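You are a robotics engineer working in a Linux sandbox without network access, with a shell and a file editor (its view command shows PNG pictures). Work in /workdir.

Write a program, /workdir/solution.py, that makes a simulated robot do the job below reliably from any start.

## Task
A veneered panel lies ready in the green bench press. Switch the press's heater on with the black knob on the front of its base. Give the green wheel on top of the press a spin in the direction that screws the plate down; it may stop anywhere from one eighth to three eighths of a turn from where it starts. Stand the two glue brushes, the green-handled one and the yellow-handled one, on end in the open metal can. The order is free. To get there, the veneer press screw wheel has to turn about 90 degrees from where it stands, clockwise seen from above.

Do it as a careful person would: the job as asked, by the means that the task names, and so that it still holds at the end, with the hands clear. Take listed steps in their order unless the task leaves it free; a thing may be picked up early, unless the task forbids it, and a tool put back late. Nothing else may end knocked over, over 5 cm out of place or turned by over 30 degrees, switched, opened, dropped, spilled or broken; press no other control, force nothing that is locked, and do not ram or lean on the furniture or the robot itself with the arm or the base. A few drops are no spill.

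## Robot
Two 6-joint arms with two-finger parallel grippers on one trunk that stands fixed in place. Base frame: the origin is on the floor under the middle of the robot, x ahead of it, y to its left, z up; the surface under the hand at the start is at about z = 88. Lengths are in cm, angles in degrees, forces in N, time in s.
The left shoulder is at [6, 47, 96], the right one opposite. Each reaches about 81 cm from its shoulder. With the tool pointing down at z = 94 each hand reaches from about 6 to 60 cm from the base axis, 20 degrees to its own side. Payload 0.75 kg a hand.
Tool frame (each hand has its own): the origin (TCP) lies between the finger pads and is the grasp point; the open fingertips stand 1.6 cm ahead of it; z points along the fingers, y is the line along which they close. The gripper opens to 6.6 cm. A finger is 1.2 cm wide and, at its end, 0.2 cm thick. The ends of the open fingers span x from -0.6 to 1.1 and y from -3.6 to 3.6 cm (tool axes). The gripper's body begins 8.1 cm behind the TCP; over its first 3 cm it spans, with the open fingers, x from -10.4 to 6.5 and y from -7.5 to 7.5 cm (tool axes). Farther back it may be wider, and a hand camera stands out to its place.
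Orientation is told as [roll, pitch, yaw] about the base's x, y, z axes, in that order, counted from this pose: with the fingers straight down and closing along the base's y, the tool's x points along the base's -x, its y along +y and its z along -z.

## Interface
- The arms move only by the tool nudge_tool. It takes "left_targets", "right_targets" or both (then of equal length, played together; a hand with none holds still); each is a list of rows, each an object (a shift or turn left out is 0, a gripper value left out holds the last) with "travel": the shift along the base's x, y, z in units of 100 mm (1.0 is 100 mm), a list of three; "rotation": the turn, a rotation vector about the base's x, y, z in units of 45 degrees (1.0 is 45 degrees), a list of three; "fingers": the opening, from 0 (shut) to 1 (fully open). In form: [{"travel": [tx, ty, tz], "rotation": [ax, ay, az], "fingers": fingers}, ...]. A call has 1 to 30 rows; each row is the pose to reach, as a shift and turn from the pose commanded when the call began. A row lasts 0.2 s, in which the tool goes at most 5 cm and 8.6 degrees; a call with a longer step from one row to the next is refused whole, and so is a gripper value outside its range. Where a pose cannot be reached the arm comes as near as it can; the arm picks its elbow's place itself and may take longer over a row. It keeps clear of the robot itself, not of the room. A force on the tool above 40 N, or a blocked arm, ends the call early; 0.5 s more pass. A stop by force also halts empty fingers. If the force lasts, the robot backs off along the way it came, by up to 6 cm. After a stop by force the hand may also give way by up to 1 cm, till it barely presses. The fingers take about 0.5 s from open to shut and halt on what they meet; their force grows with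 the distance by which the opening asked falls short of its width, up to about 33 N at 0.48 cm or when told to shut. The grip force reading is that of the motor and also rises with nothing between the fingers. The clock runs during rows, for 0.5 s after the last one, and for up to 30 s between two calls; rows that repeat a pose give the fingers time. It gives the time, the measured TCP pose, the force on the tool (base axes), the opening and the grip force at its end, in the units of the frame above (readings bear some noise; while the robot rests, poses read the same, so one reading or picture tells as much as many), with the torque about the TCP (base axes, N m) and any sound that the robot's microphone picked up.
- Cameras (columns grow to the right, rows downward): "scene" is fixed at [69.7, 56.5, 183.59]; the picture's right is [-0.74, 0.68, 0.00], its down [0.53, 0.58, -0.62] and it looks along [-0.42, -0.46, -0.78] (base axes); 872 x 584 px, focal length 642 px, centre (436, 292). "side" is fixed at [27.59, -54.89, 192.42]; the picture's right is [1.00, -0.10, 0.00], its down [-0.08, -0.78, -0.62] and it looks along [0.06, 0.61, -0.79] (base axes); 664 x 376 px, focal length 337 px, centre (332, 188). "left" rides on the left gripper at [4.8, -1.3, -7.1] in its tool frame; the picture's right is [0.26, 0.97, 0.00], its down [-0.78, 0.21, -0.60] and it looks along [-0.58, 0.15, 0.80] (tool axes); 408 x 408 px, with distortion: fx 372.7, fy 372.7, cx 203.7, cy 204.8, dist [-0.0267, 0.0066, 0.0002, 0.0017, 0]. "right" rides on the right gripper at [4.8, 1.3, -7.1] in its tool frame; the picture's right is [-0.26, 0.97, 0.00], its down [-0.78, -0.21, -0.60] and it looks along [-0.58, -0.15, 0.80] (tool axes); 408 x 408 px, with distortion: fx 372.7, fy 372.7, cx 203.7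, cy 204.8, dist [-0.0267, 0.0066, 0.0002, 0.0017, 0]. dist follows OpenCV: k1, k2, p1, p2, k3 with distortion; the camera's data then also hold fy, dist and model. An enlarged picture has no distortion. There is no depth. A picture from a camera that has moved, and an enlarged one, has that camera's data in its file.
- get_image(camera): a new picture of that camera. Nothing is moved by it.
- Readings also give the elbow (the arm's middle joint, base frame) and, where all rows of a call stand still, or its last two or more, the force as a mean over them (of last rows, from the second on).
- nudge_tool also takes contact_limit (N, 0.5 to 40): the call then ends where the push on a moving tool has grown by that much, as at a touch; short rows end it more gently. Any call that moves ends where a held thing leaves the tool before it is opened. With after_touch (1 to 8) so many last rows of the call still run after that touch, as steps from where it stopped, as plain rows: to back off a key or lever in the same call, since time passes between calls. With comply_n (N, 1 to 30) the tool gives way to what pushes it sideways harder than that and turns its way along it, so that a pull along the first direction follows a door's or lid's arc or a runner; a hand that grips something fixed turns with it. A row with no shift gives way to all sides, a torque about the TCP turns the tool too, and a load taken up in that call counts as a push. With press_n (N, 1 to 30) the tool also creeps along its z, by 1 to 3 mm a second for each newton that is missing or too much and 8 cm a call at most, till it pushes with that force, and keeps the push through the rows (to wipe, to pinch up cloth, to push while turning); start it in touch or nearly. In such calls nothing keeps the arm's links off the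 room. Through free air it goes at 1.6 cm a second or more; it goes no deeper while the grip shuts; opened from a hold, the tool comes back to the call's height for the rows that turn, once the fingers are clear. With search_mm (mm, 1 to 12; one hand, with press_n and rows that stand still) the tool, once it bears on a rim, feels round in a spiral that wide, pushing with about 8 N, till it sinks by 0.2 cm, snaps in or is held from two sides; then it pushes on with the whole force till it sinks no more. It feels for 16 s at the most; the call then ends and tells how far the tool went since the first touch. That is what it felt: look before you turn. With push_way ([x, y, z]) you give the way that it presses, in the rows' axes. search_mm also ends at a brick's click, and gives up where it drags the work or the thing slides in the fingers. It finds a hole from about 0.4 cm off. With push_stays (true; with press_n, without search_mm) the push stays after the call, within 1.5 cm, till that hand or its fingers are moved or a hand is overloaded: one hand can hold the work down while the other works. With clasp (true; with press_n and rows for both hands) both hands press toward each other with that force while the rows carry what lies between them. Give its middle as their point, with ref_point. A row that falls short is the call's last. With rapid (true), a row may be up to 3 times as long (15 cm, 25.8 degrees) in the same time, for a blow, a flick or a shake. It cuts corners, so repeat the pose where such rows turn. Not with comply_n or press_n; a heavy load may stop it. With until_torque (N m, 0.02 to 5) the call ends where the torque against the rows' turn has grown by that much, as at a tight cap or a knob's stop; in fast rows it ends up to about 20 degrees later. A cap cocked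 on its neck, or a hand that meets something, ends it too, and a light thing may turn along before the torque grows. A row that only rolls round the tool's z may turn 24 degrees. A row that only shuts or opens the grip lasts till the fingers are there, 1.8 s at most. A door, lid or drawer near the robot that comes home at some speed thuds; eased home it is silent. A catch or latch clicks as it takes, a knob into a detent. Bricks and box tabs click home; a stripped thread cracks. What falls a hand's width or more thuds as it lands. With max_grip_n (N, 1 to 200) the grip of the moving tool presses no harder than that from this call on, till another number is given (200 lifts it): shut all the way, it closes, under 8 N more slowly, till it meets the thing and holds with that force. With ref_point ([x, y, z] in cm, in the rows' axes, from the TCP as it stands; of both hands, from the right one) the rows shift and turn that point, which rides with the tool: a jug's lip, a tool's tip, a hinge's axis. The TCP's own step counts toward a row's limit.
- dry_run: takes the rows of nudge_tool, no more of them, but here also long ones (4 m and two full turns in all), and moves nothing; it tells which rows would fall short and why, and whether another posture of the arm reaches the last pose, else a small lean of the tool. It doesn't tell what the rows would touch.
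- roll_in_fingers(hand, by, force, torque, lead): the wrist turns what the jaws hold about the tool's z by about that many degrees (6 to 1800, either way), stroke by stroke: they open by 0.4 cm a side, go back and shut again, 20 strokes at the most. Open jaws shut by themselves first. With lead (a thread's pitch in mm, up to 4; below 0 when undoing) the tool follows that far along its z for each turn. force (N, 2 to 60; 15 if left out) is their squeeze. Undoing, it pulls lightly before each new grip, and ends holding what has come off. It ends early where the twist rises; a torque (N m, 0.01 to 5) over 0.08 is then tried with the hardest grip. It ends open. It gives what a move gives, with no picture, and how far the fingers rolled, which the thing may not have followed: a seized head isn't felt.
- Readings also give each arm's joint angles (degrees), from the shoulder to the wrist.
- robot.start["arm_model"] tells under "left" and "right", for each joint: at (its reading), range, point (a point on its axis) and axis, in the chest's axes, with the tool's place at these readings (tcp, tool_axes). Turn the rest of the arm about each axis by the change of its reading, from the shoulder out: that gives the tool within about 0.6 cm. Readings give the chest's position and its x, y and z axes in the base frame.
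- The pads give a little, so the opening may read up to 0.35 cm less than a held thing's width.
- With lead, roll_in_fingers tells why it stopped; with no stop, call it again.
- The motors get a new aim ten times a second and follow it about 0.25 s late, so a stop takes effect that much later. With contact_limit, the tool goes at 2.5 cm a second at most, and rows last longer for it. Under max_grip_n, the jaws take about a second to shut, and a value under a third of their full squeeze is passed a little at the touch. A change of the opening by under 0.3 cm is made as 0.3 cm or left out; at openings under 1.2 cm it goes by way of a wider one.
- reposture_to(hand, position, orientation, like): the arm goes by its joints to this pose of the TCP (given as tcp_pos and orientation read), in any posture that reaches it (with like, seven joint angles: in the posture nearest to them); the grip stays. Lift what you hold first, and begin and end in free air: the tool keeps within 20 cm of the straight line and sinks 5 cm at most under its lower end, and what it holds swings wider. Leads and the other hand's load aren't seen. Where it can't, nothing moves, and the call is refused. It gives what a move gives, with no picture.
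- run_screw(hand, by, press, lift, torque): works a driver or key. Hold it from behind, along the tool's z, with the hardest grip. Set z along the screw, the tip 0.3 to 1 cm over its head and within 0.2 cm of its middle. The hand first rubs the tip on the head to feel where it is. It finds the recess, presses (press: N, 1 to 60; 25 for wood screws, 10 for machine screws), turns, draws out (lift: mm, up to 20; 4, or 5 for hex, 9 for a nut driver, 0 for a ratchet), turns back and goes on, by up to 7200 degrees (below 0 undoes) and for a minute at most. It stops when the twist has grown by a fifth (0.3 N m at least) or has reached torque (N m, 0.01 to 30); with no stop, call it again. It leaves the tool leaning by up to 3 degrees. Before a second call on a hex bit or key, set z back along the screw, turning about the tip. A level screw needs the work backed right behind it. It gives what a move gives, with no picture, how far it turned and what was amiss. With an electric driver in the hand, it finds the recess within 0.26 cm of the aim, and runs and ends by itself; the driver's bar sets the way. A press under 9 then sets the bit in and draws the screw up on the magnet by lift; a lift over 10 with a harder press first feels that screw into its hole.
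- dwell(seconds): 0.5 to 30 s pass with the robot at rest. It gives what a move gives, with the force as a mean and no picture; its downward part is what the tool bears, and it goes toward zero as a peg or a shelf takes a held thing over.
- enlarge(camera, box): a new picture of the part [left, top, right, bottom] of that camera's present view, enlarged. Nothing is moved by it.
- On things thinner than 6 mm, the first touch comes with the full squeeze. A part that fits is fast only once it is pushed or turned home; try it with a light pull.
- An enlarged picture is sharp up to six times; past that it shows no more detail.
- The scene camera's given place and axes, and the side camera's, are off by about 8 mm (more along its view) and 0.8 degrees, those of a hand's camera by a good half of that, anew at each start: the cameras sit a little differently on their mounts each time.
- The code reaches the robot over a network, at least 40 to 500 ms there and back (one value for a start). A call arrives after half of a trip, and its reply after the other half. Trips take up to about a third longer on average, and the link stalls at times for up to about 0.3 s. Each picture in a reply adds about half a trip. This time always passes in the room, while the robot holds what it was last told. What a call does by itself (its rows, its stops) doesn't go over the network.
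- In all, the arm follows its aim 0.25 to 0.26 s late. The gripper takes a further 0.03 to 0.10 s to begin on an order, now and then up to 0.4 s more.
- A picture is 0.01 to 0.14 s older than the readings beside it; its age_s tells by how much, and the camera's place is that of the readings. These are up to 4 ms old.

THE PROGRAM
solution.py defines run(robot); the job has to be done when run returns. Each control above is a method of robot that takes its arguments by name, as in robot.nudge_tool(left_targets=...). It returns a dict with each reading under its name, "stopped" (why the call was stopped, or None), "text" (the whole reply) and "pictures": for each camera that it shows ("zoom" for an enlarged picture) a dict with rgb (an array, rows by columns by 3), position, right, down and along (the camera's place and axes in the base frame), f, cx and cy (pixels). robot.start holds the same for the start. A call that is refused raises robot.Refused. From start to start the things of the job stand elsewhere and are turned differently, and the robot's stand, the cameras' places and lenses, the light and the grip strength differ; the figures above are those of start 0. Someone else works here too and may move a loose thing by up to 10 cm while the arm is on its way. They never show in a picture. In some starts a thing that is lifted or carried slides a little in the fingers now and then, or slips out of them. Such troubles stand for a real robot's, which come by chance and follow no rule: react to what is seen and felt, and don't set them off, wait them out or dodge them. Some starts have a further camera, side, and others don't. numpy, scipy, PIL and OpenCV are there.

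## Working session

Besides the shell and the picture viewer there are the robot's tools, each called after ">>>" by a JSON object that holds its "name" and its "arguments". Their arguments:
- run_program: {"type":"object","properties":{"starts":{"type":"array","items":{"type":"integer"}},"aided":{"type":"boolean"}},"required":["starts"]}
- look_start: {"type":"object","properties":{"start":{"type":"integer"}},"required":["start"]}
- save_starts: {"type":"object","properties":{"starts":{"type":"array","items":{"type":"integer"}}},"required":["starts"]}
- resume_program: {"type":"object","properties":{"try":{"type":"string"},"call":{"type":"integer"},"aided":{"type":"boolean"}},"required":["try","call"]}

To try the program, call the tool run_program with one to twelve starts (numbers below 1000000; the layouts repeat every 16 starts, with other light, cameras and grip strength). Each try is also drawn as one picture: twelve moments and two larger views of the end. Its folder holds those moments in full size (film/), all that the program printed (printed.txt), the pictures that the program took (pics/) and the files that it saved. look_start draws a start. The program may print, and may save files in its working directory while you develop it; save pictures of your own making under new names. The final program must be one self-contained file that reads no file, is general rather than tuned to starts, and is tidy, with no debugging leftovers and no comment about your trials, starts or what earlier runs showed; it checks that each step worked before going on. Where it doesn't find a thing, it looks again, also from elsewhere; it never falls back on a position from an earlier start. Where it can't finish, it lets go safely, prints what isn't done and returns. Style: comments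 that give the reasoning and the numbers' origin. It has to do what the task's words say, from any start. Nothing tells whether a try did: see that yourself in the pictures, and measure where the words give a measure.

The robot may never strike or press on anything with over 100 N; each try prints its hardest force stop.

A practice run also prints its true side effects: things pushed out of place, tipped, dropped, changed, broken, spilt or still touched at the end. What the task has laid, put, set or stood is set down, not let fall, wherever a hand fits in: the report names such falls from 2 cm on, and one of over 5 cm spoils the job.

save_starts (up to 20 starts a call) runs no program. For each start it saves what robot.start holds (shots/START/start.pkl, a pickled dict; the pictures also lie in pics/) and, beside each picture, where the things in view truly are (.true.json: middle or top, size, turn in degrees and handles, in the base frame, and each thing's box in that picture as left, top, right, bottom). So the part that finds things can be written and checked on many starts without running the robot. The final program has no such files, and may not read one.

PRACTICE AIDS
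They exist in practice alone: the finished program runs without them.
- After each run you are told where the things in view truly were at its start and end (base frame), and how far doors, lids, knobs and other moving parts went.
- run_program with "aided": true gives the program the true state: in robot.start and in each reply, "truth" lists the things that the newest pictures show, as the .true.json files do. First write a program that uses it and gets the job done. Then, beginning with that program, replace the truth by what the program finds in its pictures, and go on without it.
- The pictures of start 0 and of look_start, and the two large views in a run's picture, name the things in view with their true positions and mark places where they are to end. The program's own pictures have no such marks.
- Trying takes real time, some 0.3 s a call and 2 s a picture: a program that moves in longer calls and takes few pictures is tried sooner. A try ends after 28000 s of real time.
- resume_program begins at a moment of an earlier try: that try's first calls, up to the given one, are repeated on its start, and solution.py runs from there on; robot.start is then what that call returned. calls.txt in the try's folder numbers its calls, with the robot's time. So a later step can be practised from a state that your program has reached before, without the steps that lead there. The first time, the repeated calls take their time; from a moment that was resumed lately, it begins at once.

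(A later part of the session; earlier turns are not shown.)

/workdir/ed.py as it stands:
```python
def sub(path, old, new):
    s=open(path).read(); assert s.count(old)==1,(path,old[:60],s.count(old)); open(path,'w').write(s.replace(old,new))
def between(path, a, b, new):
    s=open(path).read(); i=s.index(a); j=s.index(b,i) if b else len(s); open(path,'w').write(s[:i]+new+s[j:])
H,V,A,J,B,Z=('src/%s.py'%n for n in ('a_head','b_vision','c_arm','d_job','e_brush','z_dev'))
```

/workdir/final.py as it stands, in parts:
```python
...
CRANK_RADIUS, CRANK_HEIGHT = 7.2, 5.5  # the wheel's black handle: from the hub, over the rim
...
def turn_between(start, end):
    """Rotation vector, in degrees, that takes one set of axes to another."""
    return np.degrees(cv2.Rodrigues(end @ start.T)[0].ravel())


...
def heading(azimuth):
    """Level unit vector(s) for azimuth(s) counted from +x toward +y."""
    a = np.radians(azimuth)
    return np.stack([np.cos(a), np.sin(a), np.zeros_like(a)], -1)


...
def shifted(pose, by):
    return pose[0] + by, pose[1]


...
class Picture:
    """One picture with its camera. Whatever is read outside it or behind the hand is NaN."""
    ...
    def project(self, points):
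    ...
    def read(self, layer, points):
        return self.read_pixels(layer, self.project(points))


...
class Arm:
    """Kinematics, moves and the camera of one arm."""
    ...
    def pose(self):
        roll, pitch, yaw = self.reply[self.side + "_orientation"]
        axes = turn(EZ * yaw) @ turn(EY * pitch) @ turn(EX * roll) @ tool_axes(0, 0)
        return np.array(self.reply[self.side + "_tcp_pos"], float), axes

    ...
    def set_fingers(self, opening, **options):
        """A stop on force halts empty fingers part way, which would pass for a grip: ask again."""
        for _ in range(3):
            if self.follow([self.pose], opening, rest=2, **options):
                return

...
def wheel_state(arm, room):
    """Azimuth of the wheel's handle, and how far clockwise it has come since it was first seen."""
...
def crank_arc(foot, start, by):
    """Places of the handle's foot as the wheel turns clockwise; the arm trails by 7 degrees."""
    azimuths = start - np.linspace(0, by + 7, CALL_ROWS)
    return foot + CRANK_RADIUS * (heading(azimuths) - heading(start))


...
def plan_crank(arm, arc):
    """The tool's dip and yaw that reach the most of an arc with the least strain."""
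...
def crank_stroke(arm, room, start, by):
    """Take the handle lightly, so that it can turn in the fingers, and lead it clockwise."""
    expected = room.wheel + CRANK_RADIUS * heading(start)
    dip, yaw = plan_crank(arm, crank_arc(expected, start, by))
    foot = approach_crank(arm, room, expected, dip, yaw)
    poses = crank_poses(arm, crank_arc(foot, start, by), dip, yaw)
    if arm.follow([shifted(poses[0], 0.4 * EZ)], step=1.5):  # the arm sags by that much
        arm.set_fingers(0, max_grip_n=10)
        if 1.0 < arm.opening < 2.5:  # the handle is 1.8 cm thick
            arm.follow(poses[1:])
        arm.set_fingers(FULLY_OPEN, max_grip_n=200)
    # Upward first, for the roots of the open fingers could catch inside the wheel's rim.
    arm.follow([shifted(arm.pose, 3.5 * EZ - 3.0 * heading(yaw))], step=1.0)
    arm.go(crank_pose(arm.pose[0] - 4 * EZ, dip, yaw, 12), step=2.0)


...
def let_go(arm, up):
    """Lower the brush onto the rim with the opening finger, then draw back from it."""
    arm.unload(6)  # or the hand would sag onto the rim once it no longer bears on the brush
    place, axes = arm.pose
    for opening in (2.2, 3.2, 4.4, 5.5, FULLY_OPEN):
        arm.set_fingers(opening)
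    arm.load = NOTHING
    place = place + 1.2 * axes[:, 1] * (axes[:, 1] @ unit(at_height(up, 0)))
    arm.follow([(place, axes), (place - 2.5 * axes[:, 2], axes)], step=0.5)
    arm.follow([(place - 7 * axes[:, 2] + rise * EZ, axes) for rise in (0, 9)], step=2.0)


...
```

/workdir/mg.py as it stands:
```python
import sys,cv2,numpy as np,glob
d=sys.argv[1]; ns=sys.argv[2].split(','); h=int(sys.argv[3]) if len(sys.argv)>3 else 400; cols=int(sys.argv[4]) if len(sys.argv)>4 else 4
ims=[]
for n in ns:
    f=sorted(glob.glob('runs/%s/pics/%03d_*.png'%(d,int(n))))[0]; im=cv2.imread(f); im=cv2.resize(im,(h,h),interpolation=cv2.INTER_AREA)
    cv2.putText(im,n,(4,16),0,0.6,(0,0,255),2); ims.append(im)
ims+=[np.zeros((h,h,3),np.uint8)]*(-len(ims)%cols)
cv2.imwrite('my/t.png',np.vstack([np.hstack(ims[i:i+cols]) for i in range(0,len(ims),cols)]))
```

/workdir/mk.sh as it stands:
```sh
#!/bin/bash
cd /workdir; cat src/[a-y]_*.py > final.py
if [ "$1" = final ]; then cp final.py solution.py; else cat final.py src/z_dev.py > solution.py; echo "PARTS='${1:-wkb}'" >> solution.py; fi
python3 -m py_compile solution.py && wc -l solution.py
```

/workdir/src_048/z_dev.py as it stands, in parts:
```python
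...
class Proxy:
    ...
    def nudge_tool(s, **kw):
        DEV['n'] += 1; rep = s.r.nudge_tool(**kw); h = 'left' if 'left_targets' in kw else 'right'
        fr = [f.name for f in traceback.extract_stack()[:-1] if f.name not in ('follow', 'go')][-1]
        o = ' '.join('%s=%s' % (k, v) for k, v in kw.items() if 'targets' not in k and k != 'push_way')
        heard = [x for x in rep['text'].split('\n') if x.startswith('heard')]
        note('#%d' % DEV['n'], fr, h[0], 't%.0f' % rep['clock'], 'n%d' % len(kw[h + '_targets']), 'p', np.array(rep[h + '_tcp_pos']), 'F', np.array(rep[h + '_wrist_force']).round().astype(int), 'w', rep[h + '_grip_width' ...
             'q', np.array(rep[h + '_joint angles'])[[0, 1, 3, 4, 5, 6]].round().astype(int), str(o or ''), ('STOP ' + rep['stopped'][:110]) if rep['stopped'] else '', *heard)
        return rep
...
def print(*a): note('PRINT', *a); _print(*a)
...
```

View /workdir/runs/049_start215/film.png

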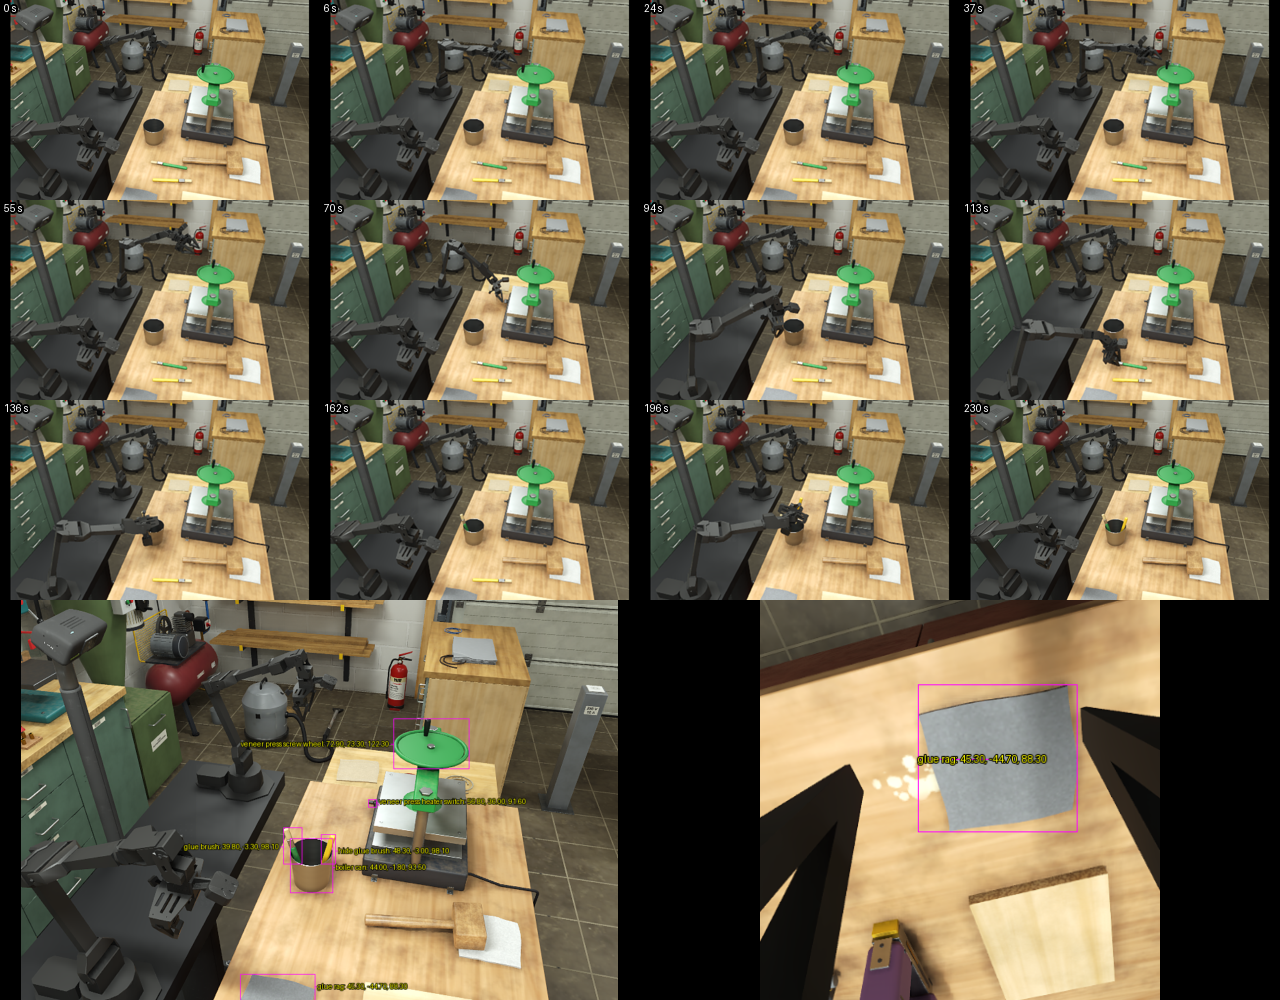

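```bash
cd /workdir && cat > x6.py <<'E'

_follow = Arm.follow
def follow(self, poses, *a, **k):
    r = _follow(self, poses, *a, **k); y = self.reply
    print('n=%d ok=%s tcp %s want %s F %s M %s open %.1f gf %.1f q %s %s' % (len(poses), r, np.round(self.pose[0],1), np.round(poses[-1][0],1), y['left_wrist_force'], y['left_moment'], self.opening, y['left_finger_force'], np.round(self.joints), y['stopped'] or ''))
    return r
Arm.follow = follow
_stroke = crank_stroke
def crank_stroke(arm, room, start, by):
    print('stroke', round(start), round(by), room.wheel, plan_crank(arm, crank_arc(room.wheel + CRANK_RADIUS * heading(start), start, by)))
    _stroke(arm, room, start, by)
def switch_heater(arm, room): pass
def move_brush(arm, room, colour): pass
E
cat final.py x6.py > solution.py
```

```text
(no output)
```

>>> {"name": "run_program", "arguments": {"starts": [215,183,209], "aided": true}}

```text
start 215: the program ran to its end; ended at 58 s after 35 calls; force stops 1, the hardest at 40 N; side effects: none; picture: runs/050_start215/film.png
truly, at the start (base frame, cm): veneer press heater switch middle [56.8, 36.0, 91.6], turned to -0.0 degrees (shut 0.0, open 90.0); veneer press screw wheel middle [72.7, 23.0, 122.3], turned to 0.0 degrees (shut 0.0, open 1800.0); glue brush middle [55.3, -19.0, 88.6], turned 0.0 degrees; boiler can middle [42.8, -1.7, 93.5], turned 55.0 degrees; hide glue brush middle [58.7, -28.1, 88.6], turned -169.0 degrees; glue rag middle [45.3, -44.7, 88.3], its own corners [[36.9, -52.5, 88.4], [52.6, -53.0, 88.3], [53.4, -37.3, 88.3], [37.7, -36.8, 88.4]], 100% lying open
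truly, at the end (base frame, cm): veneer press heater switch middle [56.8, 36.0, 91.6], turned to -0.0 degrees (shut 0.0, open 90.0); veneer press screw wheel middle [72.9, 23.3, 122.3], turned to 75.8 degrees (shut 0.0, open 1800.0); glue brush middle [55.3, -19.0, 88.6], turned 0.0 degrees; boiler can middle [42.8, -1.7, 93.5], turned 55.0 degrees; hide glue brush middle [58.7, -28.1, 88.6], turned -169.0 degrees; glue rag middle [45.3, -44.7, 88.3], its own corners [[36.9, -52.5, 88.4], [52.6, -53.0, 88.3], [53.4, -37.3, 88.3], [37.7, -36.8, 88.4]], 100% lying open
truly, parts that move: veneer press heater switch turns from 0 (shut) to 90 (open) degrees: -0 at the start, -0 to -0 on the way, -0 at the end; veneer press screw wheel turns from 0 (shut) to 1800 (open) degrees: 0 at the start, 0 to 75.8 on the way, 75.8 at the end; veneer press platen slides from 0 (shut) to 40 (open) mm: 0 at the start, 0 to 1.7 on the way, 1.7 at the end
 tcp [ 68.2  30.7 127.3] want [ 67.4  31.4 128.7] F [20.7, -3.2, 6.6] M [-0.16, -0.27, 0.16] open 6.5 gf 0.0 q [ 12.  19.  58.  28.  22. -27.] 
n=1 ok=True tcp [ 56.6  35.  131.5] want [ 56.7  34.9 130.5] F [13.0, -1.8, 7.8] M [-0.15, -0.31, 0.04] open 6.5 gf 0.1 q [  9.   0.  65.  14.  46. -14.] 
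n=12 ok=True tcp [ 29.3  47.1 117.2] want [ 30.   47.  115.8] F [11.3, -1.1, 9.3] M [-0.14, -0.34, -0.07] open 6.5 gf 0.1 q [ -0. -20.  89.  -0. 111.  -1.] 
Trouble in turning the wheel: it has turned by 46 degrees
n=1 ok=True tcp [ 29.2  47.1 117.2] want [ 29.3  47.1 117.2] F [11.0, -1.3, 8.1] M [-0.12, -0.34, -0.07] open 6.5 gf 0.0 q [ -0. -20.  89.  -0. 111.  -1.] 
n=1 ok=True tcp [ 28.6  47.2 124.6] want [ 29.2  47.1 127.2] F [-8.9, -2.4, -16.4] M [-0.1, -0.34, -0.09] open 6.5 gf 0.0 q [ -0. -14.  68.  -0. 126.  -1.] 
n=3 ok=True tcp [ 30.6  47.  115.7] want [ 30.   47.  115.8] F [11.5, 1.2, 11.8] M [0.02, 0.25, -0.03] open 6.5 gf 0.1 q [  0. -18.  90.  -0. 109.   0.] 
stroke 138 44 [ 71.5    22.475 122.3  ] (5, -20)
n=12 ok=True tcp [ 53.3  31.9 129.2] want [ 53.7  31.8 129.7] F [-12.4, 5.1, -10.2] M [0.05, 0.38, -0.07] open 6.5 gf 0.1 q [16. -6. 76.  5. 42. -5.] 
n=1 ok=True tcp [ 62.7  29.7 126.2] want [ 62.7  30.1 126.5] F [-17.2, 2.6, -9.2] M [0.2, 0.33, -0.07] open 6.5 gf 0.1 q [ 15.   8.  71.  12.  24. -12.] 
n=1 ok=True tcp [ 67.9  28.4 125.4] want [ 67.8  28.3 125.5] F [-19.3, 2.1, -7.3] M [0.19, 0.31, -0.1] open 6.5 gf 0.2 q [ 15.  18.  63.  18.  15. -18.] 
n=1 ok=True tcp [ 68.2  29.  125.7] want [ 67.9  28.4 125.4] F [1.5, 1.2, 4.6] M [0.09, 0.43, -0.1] open 1.8 gf 9.3 q [ 15.  19.  62.  20.  14. -19.] 
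n=29 ok=True tcp [ 73.4  31.4 125.7] want [ 73.5  30.7 125.1] F [-27.9, 8.0, -3.2] M [-0.4, -0.18, 0.02] open 1.5 gf 9.1 q [ 10.  32.  41.  23.  24. -21.] 
n=1 ok=True tcp [ 73.4  30.1 125.3] want [ 73.4  31.4 125.7] F [0.5, 1.2, 4.9] M [-0.04, 0.39, -0.23] open 6.6 gf 0.0 q [ 12.  32.  41.  23.  23. -22.] 
n=1 ok=True tcp [ 71.8  30.6 126.4] want [ 70.5  31.1 128.8] F [28.5, -4.3, 9.6] M [-0.15, -0.32, 0.09] open 6.6 gf 0.1 q [ 11.  28.  44.  21.  26. -20.] 
n=1 ok=True tcp [ 60.2  34.9 130.6] want [ 60.3  34.8 129.6] F [17.1, -2.7, 8.9] M [-0.12, -0.28, 0.01] open 6.6 gf 0.0 q [  9.   7.  58.  15.  46. -15.] 
n=13 ok=True tcp [ 29.3  47.3 117.4] want [ 30.   47.  115.8] F [10.9, -1.0, 9.2] M [-0.11, -0.17, -0.05] open 6.6 gf 0.1 q [ -0. -20.  88.  -0. 111.  -1.] 
Not done: standing the green brush in the can, standing the yellow brush in the can

start 183: the program ran to its end; ended at 28 s after 17 calls; force stops 0; side effects: none; picture: runs/050_start183/film.png
truly, at the start (base frame, cm): veneer press heater switch middle [56.8, 36.0, 91.6], turned to -0.0 degrees (shut 0.0, open 90.0); veneer press screw wheel middle [72.7, 23.0, 122.3], turned to 0.0 degrees (shut 0.0, open 1800.0); glue brush middle [55.3, -19.0, 88.6], turned 0.0 degrees; boiler can middle [42.8, -1.7, 93.5], turned 55.0 degrees; hide glue brush middle [58.7, -28.1, 88.6], turned -169.0 degrees; glue rag middle [45.3, -44.7, 88.3], its own corners [[36.9, -52.5, 88.4], [52.6, -53.0, 88.3], [53.4, -37.3, 88.3], [37.7, -36.8, 88.4]], 100% lying open
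truly, at the end (base frame, cm): veneer press heater switch middle [56.8, 36.0, 91.6], turned to -0.0 degrees (shut 0.0, open 90.0); veneer press screw wheel middle [73.0, 23.3, 122.3], turned to 82.3 degrees (shut 0.0, open 1800.0); glue brush middle [55.3, -19.0, 88.6], turned 0.0 degrees; boiler can middle [42.8, -1.7, 93.5], turned 55.0 degrees; hide glue brush middle [58.7, -28.1, 88.6], turned -169.0 degrees; glue rag middle [45.3, -44.7, 88.3], its own corners [[36.9, -52.5, 88.4], [52.6, -53.0, 88.3], [53.4, -37.3, 88.3], [37.7, -36.8, 88.4]], 100% lying open
truly, parts that move: veneer press heater switch turns from 0 (shut) to 90 (open) degrees: -0 at the start, -0 to -0 on the way, -0 at the end; veneer press screw wheel turns from 0 (shut) to 1800 (open) degrees: 0 at the start, 0 to 85.7 on the way, 82.3 at the end; veneer press platen slides from 0 (shut) to 40 (open) mm: 0 at the start, 0 to 1.9 on the way, 1.8 at the end
stroke 182 90 [ 73.225  22.1   122.3  ] (5, -20)
n=12 ok=True tcp [ 53.8  26.6 129.1] want [ 53.7  26.4 129.7] F [-13.3, 7.6, -11.1] M [0.07, 0.4, -0.03] open 6.6 gf 0.1 q [25. -1. 70. -6. 44.  6.] 
n=1 ok=True tcp [ 61.2  25.  126.5] want [ 61.3  25.4 126.1] F [-3.2, 0.3, 4.4] M [0.25, 0.33, 0.07] open 6.6 gf 0.1 q [23.  9. 70. -6. 22.  6.] 
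n=1 ok=True tcp [ 67.   24.7 124.9] want [ 67.   24.6 125.6] F [-18.9, 5.9, -8.9] M [0.23, 0.34, 0.01] open 6.6 gf 0.0 q [20. 19. 62.  1. 14. -1.] 
n=1 ok=True tcp [ 67.3  25.2 125.1] want [ 67.   24.7 124.9] F [-14.5, 7.4, -1.4] M [-0.38, -0.31, 0.04] open 1.6 gf 10.3 q [20. 19. 62.  0. 14. -0.] 
n=29 ok=True tcp [ 74.6  31.5 125.5] want [ 74.9  32.  125.2] F [-29.2, 2.1, -4.2] M [-0.32, -0.13, 0.06] open 1.5 gf 8.7 q [ 10.  36.  34.  24.  27. -22.] 
n=1 ok=True tcp [ 74.8  32.  125.3] want [ 74.6  31.5 125.5] F [-16.4, 3.2, -3.8] M [-0.1, 0.36, -0.21] open 6.6 gf 0.0 q [  9.  36.  34.  24.  27. -22.] 
n=1 ok=True tcp [ 73.2  32.3 126.4] want [ 72.   33.1 128.8] F [30.5, -3.3, 10.7] M [-0.19, -0.32, 0.09] open 6.6 gf 0.0 q [  9.  32.  37.  24.  29. -22.] 
n=1 ok=True tcp [ 61.6  36.6 130.8] want [ 61.7  36.5 129.6] F [19.8, -4.2, 13.2] M [0.04, -0.3, 0.16] open 6.6 gf 0.0 q [  6.  10.  53.  18.  48. -18.] 
n=13 ok=True tcp [ 29.1  47.2 117.5] want [ 30.   47.  115.8] F [11.9, -1.4, 8.7] M [-0.14, -0.37, -0.06] open 6.6 gf 0.1 q [ -0. -20.  88.  -0. 112.  -1.] 
Not done: standing the green brush in the can, standing the yellow brush in the can

start 209: the program ran to its end; ended at 35 s after 17 calls; force stops 0; side effects: none; picture: runs/050_start209/film.png
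truly, at the start (base frame, cm): veneer press heater switch middle [56.8, 36.0, 91.6], turned to -0.0 degrees (shut 0.0, open 90.0); veneer press screw wheel middle [72.7, 23.0, 122.3], turned to 0.0 degrees (shut 0.0, open 1800.0); glue brush middle [46.8, -18.6, 88.6], turned 13.0 degrees; boiler can middle [48.0, 0.4, 93.5], turned -1.0 degrees; hide glue brush middle [52.8, -30.4, 88.6], turned 178.0 degrees; glue rag middle [45.3, -44.7, 88.3], its own corners [[36.9, -52.5, 88.4], [52.6, -53.0, 88.3], [53.4, -37.3, 88.3], [37.7, -36.8, 88.4]], 100% lying open
truly, at the end (base frame, cm): veneer press heater switch middle [56.8, 36.0, 91.6], turned to -0.0 degrees (shut 0.0, open 90.0); veneer press screw wheel middle [73.0, 23.3, 122.3], turned to 82.0 degrees (shut 0.0, open 1800.0); glue brush middle [46.8, -18.6, 88.6], turned 13.0 degrees; boiler can middle [48.0, 0.4, 93.5], turned -1.0 degrees; hide glue brush middle [52.8, -30.4, 88.6], turned 178.0 degrees; glue rag middle [45.3, -44.7, 88.3], its own corners [[36.9, -52.5, 88.4], [52.6, -53.0, 88.3], [53.4, -37.3, 88.3], [37.7, -36.8, 88.4]], 100% lying open
truly, parts that move: veneer press heater switch turns from 0 (shut) to 90 (open) degrees: -0 at the start, -0 to -0 on the way, -0 at the end; veneer press screw wheel turns from 0 (shut) to 1800 (open) degrees: 0 at the start, 0 to 82 on the way, 82 at the end; veneer press platen slides from 0 (shut) to 40 (open) mm: 0 at the start, 0 to 1.8 on the way, 1.8 at the end
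stroke 178 90 [ 73.25  22.05 122.3 ] (5, -20)
n=12 ok=True tcp [ 53.7  26.8 129.3] want [ 53.7  26.8 129.7] F [-11.6, 6.8, -10.2] M [0.14, 0.4, 0.01] open 6.6 gf 0.1 q [25. -1. 70. -7. 45.  6.] 
n=1 ok=True tcp [ 60.8  25.1 127.2] want [ 60.8  25.4 127.6] F [-14.8, 6.3, -7.6] M [0.13, 0.41, 0.03] open 6.6 gf 0.0 q [22.  8. 69. -5. 25.  5.] 
n=1 ok=True tcp [ 66.7  23.7 126.9] want [ 66.7  23.6 126.9] F [-18.6, 7.3, -8.0] M [0.18, 0.36, 0.04] open 6.6 gf 0.0 q [21. 20. 58. -5. 17.  4.] 
n=1 ok=True tcp [ 66.8  23.6 127.1] want [ 66.7  23.7 126.9] F [-12.8, 4.5, -0.5] M [-0.1, -0.15, -0.02] open 1.4 gf 9.3 q [22. 20. 57. -6. 17.  6.] 
n=26 ok=True tcp [ 73.4  30.2 126.9] want [ 73.7  30.6 126.5] F [-27.6, 1.5, -4.9] M [-0.16, -0.3, 0.06] open 1.3 gf 8.2 q [ 11.  34.  34.  21.  28. -19.] 
n=1 ok=True tcp [ 73.4  30.2 126.8] want [ 73.4  30.2 126.9] F [1.5, -1.5, 1.2] M [0.09, -0.04, 0.05] open 6.6 gf 0.1 q [ 11.  34.  34.  21.  28. -20.] 
n=1 ok=True tcp [ 72.3  31.5 127.7] want [ 70.6  31.2 130.3] F [29.6, -4.4, 10.5] M [-0.13, -0.32, 0.08] open 6.6 gf 0.0 q [ 10.  31.  36.  20.  30. -18.] 
n=1 ok=True tcp [ 60.8  35.7 132.1] want [ 60.9  35.6 130.9] F [17.1, -3.2, 9.9] M [-0.13, -0.36, 0.1] open 6.6 gf 0.0 q [  7.  10.  51.  16.  51. -14.] 
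n=13 ok=True tcp [ 29.2  47.2 117.4] want [ 30.   47.  115.8] F [11.7, -1.6, 7.6] M [-0.12, -0.33, -0.01] open 6.6 gf 0.0 q [ -0. -20.  89.  -0. 111.  -1.] 
Not done: standing the green brush in the can, standing the yellow brush in the can
```

```bash
cd /workdir && ./mk.sh final; head -9 runs/050_start215/printed.txt | cut -c1-420; python3 mg.py 050_start215 6,9 500 2 2>&1 | tail -2; ls runs/050_start215/film
```

```text
1632 solution.py
stroke 184 90 [ 71.5    22.475 122.3  ] (5, -20)
n=12 ok=True tcp [ 52.   26.6 129.2] want [ 51.9  26.5 129.7] F [-11.5, 6.5, -11.6] M [0.04, 0.33, 0.0] open 6.6 gf 0.0 q [26. -4. 74. -8. 44.  8.] 
n=1 ok=True tcp [ 60.8  25.4 125.7] want [ 60.9  25.7 126. ] F [-15.1, 4.0, -7.8] M [0.18, 0.3, 0.05] open 6.6 gf 0.1 q [22.  8. 73. -5. 22.  5.] 
n=1 ok=True tcp [ 66.1  23.8 124.9] want [ 66.   23.8 125. ] F [-18.9, 6.4, -9.0] M [0.18, 0.27, 0.08] open 6.6 gf 0.1 q [22. 18. 65. -8. 13.  7.] 
n=1 ok=True tcp [ 66.8  25.5 125.2] want [ 66.1  23.8 124.9] F [-11.9, 12.0, 0.2] M [-0.25, -0.18, 0.07] open 1.9 gf 9.2 q [20. 18. 64. -8. 12.  8.] 
n=29 ok=False tcp [ 70.2  30.2 125. ] want [ 73.6  31.5 124.6] F [11.7, 1.6, 10.8] M [0.31, 0.82, -0.71] open 1.5 gf 9.0 q [ 12.  23.  56.  33.  18. -32.] stopped in row 25 (left hand): the force on the tool passed its limit at 40 N (the readings are from after the stop); the commanded pose is now the measured one
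n=1 ok=True tcp [ 70.2  30.4 125.2] want [ 70.2  30.2 125. ] F [11.8, 2.4, 7.4] M [-0.11, 0.58, -0.36] open 6.5 gf 0.1 q [ 12.  23.  56.  33.  18. -31.] 
n=1 ok=True tcp [ 68.2  30.7 127.3] want [ 67.4  31.4 128.7] F [20.7, -3.2, 6.6] M [-0.16, -0.27, 0.16] open 6.5 gf 0.0 q [ 12.  19.  58.  28.  22. -27.] 
n=1 ok=True tcp [ 56.6  35.  131.5] want [ 56.7  34.9 130.5] F [13.0, -1.8, 7.8] M [-0.15, -0.31, 0.04] open 6.5 gf 0.1 q [  9.   0.  65.  14.  46. -14.] 
00_0s.png
01_0s.png
02_6s.png
03_13s.png
04_18s.png
05_23s.png
06_31s.png
07_36s.png
08_42s.png
09_49s.png
10_58s.png
11_58s.png
```

```bash
cd /workdir && python3 - <<'E'
exec(open('ed.py').read())
sub(J,'''        arm.set_fingers(0, max_grip_n=10)
        if 1.0 < arm.opening < 2.5:  # the handle is 1.8 cm thick
            arm.follow(poses[1:])
''','''        place, axes = arm.pose
        arm.set_fingers(0, max_grip_n=10)
        # The closing fingers pull the hand onto the handle. That counts twice: it moves the arc,
        # and the command has stayed behind by as much.
        pulled = axes[:, 1] * ((arm.pose[0] - place) @ axes[:, 1])
        if 1.0 < arm.opening < 2.5:  # the handle is 1.8 cm thick
            arm.follow([shifted(pose, 2 * pulled) for pose in poses[1:]])
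''')
E
./mk.sh final; cat > x6.py <<'E'

_follow = Arm.follow
LOG = []
def follow(self, poses, *a, **k):
    r = _follow(self, poses, *a, **k); y = self.reply
    LOG.append((self.pose[0], np.linalg.norm(y['left_wrist_force']), r, self.opening))
    return r
Arm.follow = follow
_stroke = crank_stroke
def crank_stroke(arm, room, start, by):
    _stroke(arm, room, start, by)
    a, b, c, d = LOG[-6:-2]
    print('pull', np.round(b[0]-a[0],1), 'end ok', c[2], 'F %.0f' % c[1], 'open', c[3], 'spring', np.round(d[0]-c[0],1))
def switch_heater(arm, room): pass
def move_brush(arm, room, colour): pass
E
cat final.py x6.py > solution.py
```

```text
1636 solution.py
```

>>> {"name": "run_program", "arguments": {"starts": [215,183,173,210,150,170], "aided": true}}

```text
start 215: the program ran to its end; ended at 27 s after 17 calls; force stops 1, the hardest at 40 N; side effects: none; picture: runs/051_start215/film.png
truly, at the start (base frame, cm): veneer press heater switch middle [56.8, 36.0, 91.6], turned to -0.0 degrees (shut 0.0, open 90.0); veneer press screw wheel middle [72.7, 23.0, 122.3], turned to 0.0 degrees (shut 0.0, open 1800.0); glue brush middle [55.3, -19.0, 88.6], turned 0.0 degrees; boiler can middle [42.8, -1.7, 93.5], turned 55.0 degrees; hide glue brush middle [58.7, -28.1, 88.6], turned -169.0 degrees; glue rag middle [45.3, -44.7, 88.3], its own corners [[36.9, -52.5, 88.4], [52.6, -53.0, 88.3], [53.4, -37.3, 88.3], [37.7, -36.8, 88.4]], 100% lying open
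truly, at the end (base frame, cm): veneer press heater switch middle [56.8, 36.0, 91.6], turned to -0.0 degrees (shut 0.0, open 90.0); veneer press screw wheel middle [72.9, 23.3, 122.3], turned to 62.8 degrees (shut 0.0, open 1800.0); glue brush middle [55.3, -19.0, 88.6], turned 0.0 degrees; boiler can middle [42.8, -1.7, 93.5], turned 55.0 degrees; hide glue brush middle [58.7, -28.1, 88.6], turned -169.0 degrees; glue rag middle [45.3, -44.7, 88.3], its own corners [[36.9, -52.5, 88.4], [52.6, -53.0, 88.3], [53.4, -37.3, 88.3], [37.7, -36.8, 88.4]], 100% lying open
truly, parts that move: veneer press heater switch turns from 0 (shut) to 90 (open) degrees: -0 at the start, -0 to -0 on the way, -0 at the end; veneer press screw wheel turns from 0 (shut) to 1800 (open) degrees: 0 at the start, 0 to 71.9 on the way, 62.8 at the end; veneer press platen slides from 0 (shut) to 40 (open) mm: 0 at the start, 0 to 1.6 on the way, 1.4 at the end
pull [0.7 1.8 0.2] end ok False F 14 open 1.77 spring [-0.   0.5  0.5]
Not done: standing the green brush in the can, standing the yellow brush in the can

start 183: the program ran to its end; ended at 57 s after 35 calls; force stops 1, the hardest at 40 N; side effects: none; picture: runs/051_start183/film.png
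truly, at the start (base frame, cm): veneer press heater switch middle [56.8, 36.0, 91.6], turned to -0.0 degrees (shut 0.0, open 90.0); veneer press screw wheel middle [72.7, 23.0, 122.3], turned to 0.0 degrees (shut 0.0, open 1800.0); glue brush middle [55.3, -19.0, 88.6], turned 0.0 degrees; boiler can middle [42.8, -1.7, 93.5], turned 55.0 degrees; hide glue brush middle [58.7, -28.1, 88.6], turned -169.0 degrees; glue rag middle [45.3, -44.7, 88.3], its own corners [[36.9, -52.5, 88.4], [52.6, -53.0, 88.3], [53.4, -37.3, 88.3], [37.7, -36.8, 88.4]], 100% lying open
truly, at the end (base frame, cm): veneer press heater switch middle [56.8, 36.0, 91.6], turned to -0.0 degrees (shut 0.0, open 90.0); veneer press screw wheel middle [73.0, 23.3, 122.3], turned to 85.8 degrees (shut 0.0, open 1800.0); glue brush middle [55.3, -19.0, 88.6], turned 0.0 degrees; boiler can middle [42.8, -1.7, 93.5], turned 55.0 degrees; hide glue brush middle [58.7, -28.1, 88.6], turned -169.0 degrees; glue rag middle [45.3, -44.7, 88.3], its own corners [[36.9, -52.5, 88.4], [52.6, -53.0, 88.3], [53.4, -37.3, 88.3], [37.7, -36.8, 88.4]], 100% lying open
truly, parts that move: veneer press heater switch turns from 0 (shut) to 90 (open) degrees: -0 at the start, -0 to -0 on the way, -0 at the end; veneer press screw wheel turns from 0 (shut) to 1800 (open) degrees: 0 at the start, 0 to 87 on the way, 85.8 at the end; veneer press platen slides from 0 (shut) to 40 (open) mm: 0 at the start, 0 to 1.9 on the way, 1.9 at the end
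pull [0.3 0.6 0.2] end ok False F 23 open 1.59 spring [0.  0.3 0.3]
Trouble in turning the wheel: it has turned by 59 degrees
pull [0.4 1.2 0.3] end ok True F 29 open 1.56 spring [ 0.3 -0.1 -0.8]
Not done: standing the green brush in the can, standing the yellow brush in the can

start 173: the program ran to its end; ended at 30 s after 17 calls; force stops 0; side effects: none; picture: runs/051_start173/film.png
truly, at the start (base frame, cm): veneer press heater switch middle [56.8, 36.0, 91.6], turned to -0.0 degrees (shut 0.0, open 90.0); veneer press screw wheel middle [72.7, 23.0, 122.3], turned to 0.0 degrees (shut 0.0, open 1800.0); glue brush middle [43.7, -18.7, 88.6], turned 180.0 degrees; boiler can middle [43.0, -3.7, 93.5], turned 53.0 degrees; hide glue brush middle [60.2, -37.7, 88.6], turned -86.0 degrees; glue rag middle [45.3, -44.7, 88.3], its own corners [[36.9, -52.5, 88.4], [52.6, -53.0, 88.3], [53.4, -37.3, 88.3], [37.7, -36.8, 88.4]], 100% lying open
truly, at the end (base frame, cm): veneer press heater switch middle [56.8, 36.0, 91.6], turned to -0.0 degrees (shut 0.0, open 90.0); veneer press screw wheel middle [73.0, 23.3, 122.3], turned to 86.4 degrees (shut 0.0, open 1800.0); glue brush middle [43.7, -18.7, 88.6], turned 180.0 degrees; boiler can middle [43.0, -3.7, 93.5], turned 53.0 degrees; hide glue brush middle [60.2, -37.7, 88.6], turned -86.0 degrees; glue rag middle [45.3, -44.7, 88.3], its own corners [[36.9, -52.5, 88.4], [52.6, -53.0, 88.3], [53.4, -37.3, 88.3], [37.7, -36.8, 88.4]], 100% lying open
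truly, parts that move: veneer press heater switch turns from 0 (shut) to 90 (open) degrees: -0 at the start, -0 to -0 on the way, -0 at the end; veneer press screw wheel turns from 0 (shut) to 1800 (open) degrees: 0 at the start, 0 to 86.4 on the way, 86.4 at the end; veneer press platen slides from 0 (shut) to 40 (open) mm: 0 at the start, 0 to 1.9 on the way, 1.9 at the end
pull [0.1 0.  0.2] end ok True F 32 open 1.34 spring [ 0.  -0.  -0.1]
Not done: standing the green brush in the can, standing the yellow brush in the can

start 210: the program ran to its end; ended at 33 s after 17 calls; force stops 0; side effects: none; picture: runs/051_start210/film.png
truly, at the start (base frame, cm): veneer press heater switch middle [56.8, 36.0, 91.6], turned to -0.0 degrees (shut 0.0, open 90.0); veneer press screw wheel middle [72.7, 23.0, 122.3], turned to 0.0 degrees (shut 0.0, open 1800.0); glue brush middle [49.5, -16.2, 88.6], turned 153.0 degrees; boiler can middle [47.4, -0.9, 93.5], turned -84.0 degrees; hide glue brush middle [53.1, -27.0, 88.6], turned 178.0 degrees; glue rag middle [45.3, -44.7, 88.3], its own corners [[36.9, -52.5, 88.4], [52.6, -53.0, 88.3], [53.4, -37.3, 88.3], [37.7, -36.8, 88.4]], 100% lying open
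truly, at the end (base frame, cm): veneer press heater switch middle [56.8, 36.0, 91.6], turned to -0.0 degrees (shut 0.0, open 90.0); veneer press screw wheel middle [73.0, 23.3, 122.3], turned to 84.4 degrees (shut 0.0, open 1800.0); glue brush middle [49.5, -16.2, 88.6], turned 153.0 degrees; boiler can middle [47.4, -0.9, 93.5], turned -84.0 degrees; hide glue brush middle [53.1, -27.0, 88.6], turned 178.0 degrees; glue rag middle [45.3, -44.7, 88.3], its own corners [[36.9, -52.5, 88.4], [52.6, -53.0, 88.3], [53.4, -37.3, 88.3], [37.7, -36.8, 88.4]], 100% lying open
truly, parts that move: veneer press heater switch turns from 0 (shut) to 90 (open) degrees: -0 at the start, -0 to -0 on the way, -0 at the end; veneer press screw wheel turns from 0 (shut) to 1800 (open) degrees: 0 at the start, 0 to 84.4 on the way, 84.4 at the end; veneer press platen slides from 0 (shut) to 40 (open) mm: 0 at the start, 0 to 1.9 on the way, 1.9 at the end
pull [0.2 0.1 0.2] end ok True F 32 open 1.3 spring [ 0. -0. -0.]
Not done: standing the green brush in the can, standing the yellow brush in the can

start 150: the program ran to its end; ended at 30 s after 17 calls; force stops 0; side effects: none; picture: runs/051_start150/film.png
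truly, at the start (base frame, cm): veneer press heater switch middle [51.8, 31.0, 91.6], turned to -0.0 degrees (shut 0.0, open 90.0); veneer press screw wheel middle [67.7, 18.0, 122.3], turned to 0.0 degrees (shut 0.0, open 1800.0); glue brush middle [50.3, -24.0, 88.6], turned 0.0 degrees; boiler can middle [47.8, -13.3, 93.5], turned 0.0 degrees; hide glue brush middle [41.7, -32.8, 88.6], turned 160.0 degrees; glue rag middle [40.3, -49.7, 88.3], its own corners [[31.9, -57.5, 88.4], [47.6, -58.0, 88.3], [48.4, -42.3, 88.3], [32.7, -41.8, 88.4]], 100% lying open; tack cloth middle [41.2, 68.3, 80.3], its own corners [[33.6, 58.9, 80.4], [50.2, 60.7, 80.4], [48.6, 77.3, 80.3], [32.0, 75.5, 80.4]], 100% lying open
truly, at the end (base frame, cm): veneer press heater switch middle [51.8, 31.0, 91.6], turned to -0.0 degrees (shut 0.0, open 90.0); veneer press screw wheel middle [68.0, 18.3, 122.3], turned to 91.4 degrees (shut 0.0, open 1800.0); glue brush middle [50.3, -24.0, 88.6], turned 0.0 degrees; boiler can middle [47.8, -13.3, 93.5], turned 0.0 degrees; hide glue brush middle [41.7, -32.8, 88.6], turned 160.0 degrees; glue rag middle [40.3, -49.7, 88.3], its own corners [[31.9, -57.5, 88.4], [47.6, -58.0, 88.3], [48.4, -42.3, 88.3], [32.7, -41.8, 88.4]], 100% lying open; tack cloth middle [41.2, 68.3, 80.3], its own corners [[33.6, 58.9, 80.4], [50.2, 60.7, 80.4], [48.6, 77.3, 80.3], [32.0, 75.5, 80.4]], 100% lying open
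truly, parts that move: veneer press heater switch turns from 0 (shut) to 90 (open) degrees: -0 at the start, -0 to -0 on the way, -0 at the end; veneer press screw wheel turns from 0 (shut) to 1800 (open) degrees: 0 at the start, 0 to 91.4 on the way, 91.4 at the end; veneer press platen slides from 0 (shut) to 40 (open) mm: 0 at the start, 0 to 2 on the way, 2 at the end
pull [ 0.  -0.2  0.2] end ok True F 31 open 1.33 spring [ 0.1  0.1 -0.1]
Not done: standing the green brush in the can, standing the yellow brush in the can

start 170: the program ran to its end; ended at 30 s after 17 calls; force stops 0; side effects: none; picture: runs/051_start170/film.png
truly, at the start (base frame, cm): veneer press heater switch middle [56.8, 36.0, 91.6], turned to -0.0 degrees (shut 0.0, open 90.0); veneer press screw wheel middle [72.7, 23.0, 122.3], turned to 0.0 degrees (shut 0.0, open 1800.0); glue brush middle [44.3, -16.8, 88.6], turned -95.0 degrees; boiler can middle [53.8, -11.4, 93.5], turned 92.0 degrees; hide glue brush middle [44.7, -30.1, 88.6], turned -2.0 degrees; glue rag middle [45.3, -44.7, 88.3], its own corners [[36.9, -52.5, 88.4], [52.6, -53.0, 88.3], [53.4, -37.3, 88.3], [37.7, -36.8, 88.4]], 100% lying open
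truly, at the end (base frame, cm): veneer press heater switch middle [56.8, 36.0, 91.6], turned to -0.0 degrees (shut 0.0, open 90.0); veneer press screw wheel middle [73.0, 23.3, 122.3], turned to 88.5 degrees (shut 0.0, open 1800.0); glue brush middle [44.3, -16.8, 88.6], turned -95.0 degrees; boiler can middle [53.8, -11.4, 93.5], turned 92.0 degrees; hide glue brush middle [44.7, -30.1, 88.6], turned -2.0 degrees; glue rag middle [45.3, -44.7, 88.3], its own corners [[36.9, -52.5, 88.4], [52.6, -53.0, 88.3], [53.4, -37.3, 88.3], [37.7, -36.8, 88.4]], 100% lying open
truly, parts that move: veneer press heater switch turns from 0 (shut) to 90 (open) degrees: -0 at the start, -0 to -0 on the way, -0 at the end; veneer press screw wheel turns from 0 (shut) to 1800 (open) degrees: 0 at the start, 0 to 88.5 on the way, 88.5 at the end; veneer press platen slides from 0 (shut) to 40 (open) mm: 0 at the start, 0 to 2 on the way, 2 at the end
pull [-0.  -0.2  0.4] end ok True F 35 open 1.57 spring [ 0.3  0.5 -0.4]
Not done: standing the green brush in the can, standing the yellow brush in the can
```

```bash
cd /workdir && ./mk.sh final; ls runs/051_start215/film runs/051_start215/pics runs/051_start183/film | tr '\n' ' '; python3 - <<'E'
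from PIL import Image
import glob
ims=[]
for r in ('051_start215','051_start183','051_start173'):
    for f in sorted(glob.glob('runs/%s/pics/*_left.png'%r))[1:3]:
        ims.append(Image.open(f).convert('RGB'))
W=Image.new('RGB',(408*3,408*2))
for i,m in enumerate(ims): W.paste(m,(408*(i//2),408*(i%2)))
W.save('my/t.png')
print(Image.open(sorted(glob.glob('runs/051_start215/film/*'))[5]).size)
E
```

```text
1636 solution.py
runs/051_start183/film: 00_0s.png 01_0s.png 02_7s.png 03_12s.png 04_18s.png 05_23s.png 06_31s.png 07_36s.png 08_42s.png 09_49s.png 10_57s.png 11_57s.png  runs/051_start215/film: 00_0s.png 01_0s.png 02_0s.png 03_1s.png 04_6s.png 05_13s.png 06_13s.png 07_18s.png 08_23s.png 09_26s.png 10_26s.png 11_27s.png  runs/051_start215/pics: 000_left.json 000_left.png 000_right.json 000_right.png 000_scene.json 000_scene.png 000_side.json 000_side.png 001_scene.json 001_scene.png 002_side.json 002_side.png 003_scene.json 003_scene.png 004_side.json 004_side.png 006_left.json 006_left.png 009_left.json 009_left.png 020_scene.json 020_scene.png 021_side.json 021_side.png (640, 400)
```

View /workdir/my/t.png

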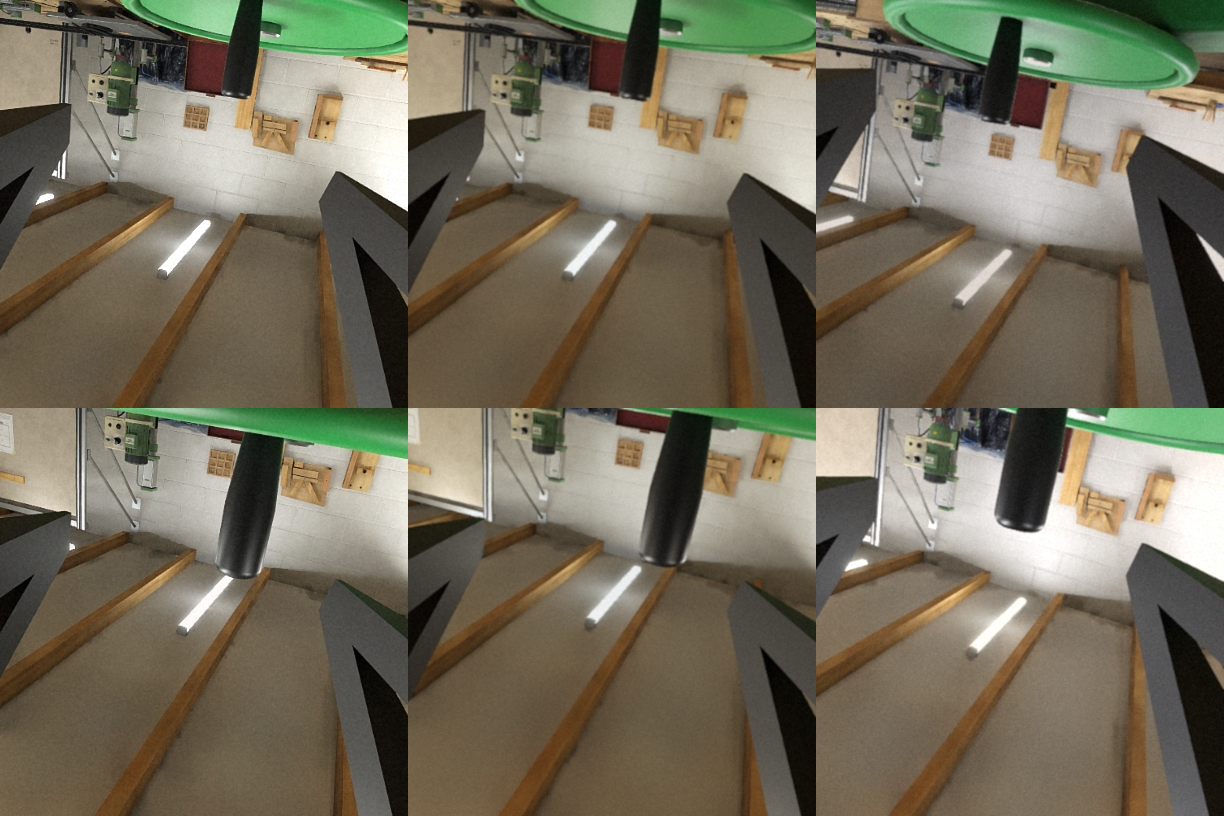

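```bash
cd /workdir && cat > x7.py <<'E'

_follow = Arm.follow
def follow(self, poses, *a, **k):
    if len(poses) < 20 or self.opening > 3: return _follow(self, poses, *a, **k)
    base = None
    path = [self.pose] + list(poses)
    for i in range(0, len(poses), 4):
        b = path[i]; rows = [{"travel": ((p - b[0]) / 10).tolist(), "rotation": (turn_between(b[1], ax) / 45).tolist()} for p, ax in path[i+1:i+5]]
        y = self.reply = self.robot.nudge_tool(left_targets=rows)
        print(i, np.round(self.pose[0],1), np.round(self.pose[0]-path[min(i+4,len(path)-1)][0],1), y['left_wrist_force'], y['left_moment'], self.opening, np.round(self.joints), bool(y['stopped']))
        if y['stopped'] or i in (16, 28):
            for cam in ('scene', 'side'):
                if cam in self.robot.start['pictures']:
                    p = Picture(self.robot.start['pictures'][cam]); u, v = p.project(self.pose[0][None] - [3, 0, 2])[0]; r = p.data['f'] / np.linalg.norm(p.eye - self.pose[0]) * 16
                    self.robot.enlarge(camera=cam, box=[int(max(u - r,0)), int(max(v - r,0)), int(u + r), int(v + r)])
        if y['stopped']: return False
    return True
Arm.follow = follow
def turn_wheel(arm, room):
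    azimuth, turned = wheel_state(arm, room); crank_stroke(arm, room, azimuth, 90 - turned)
def switch_heater(arm, room): pass
def move_brush(arm, room, colour): pass
E
cat final.py x7.py > solution.py
```

```text
(no output)
```

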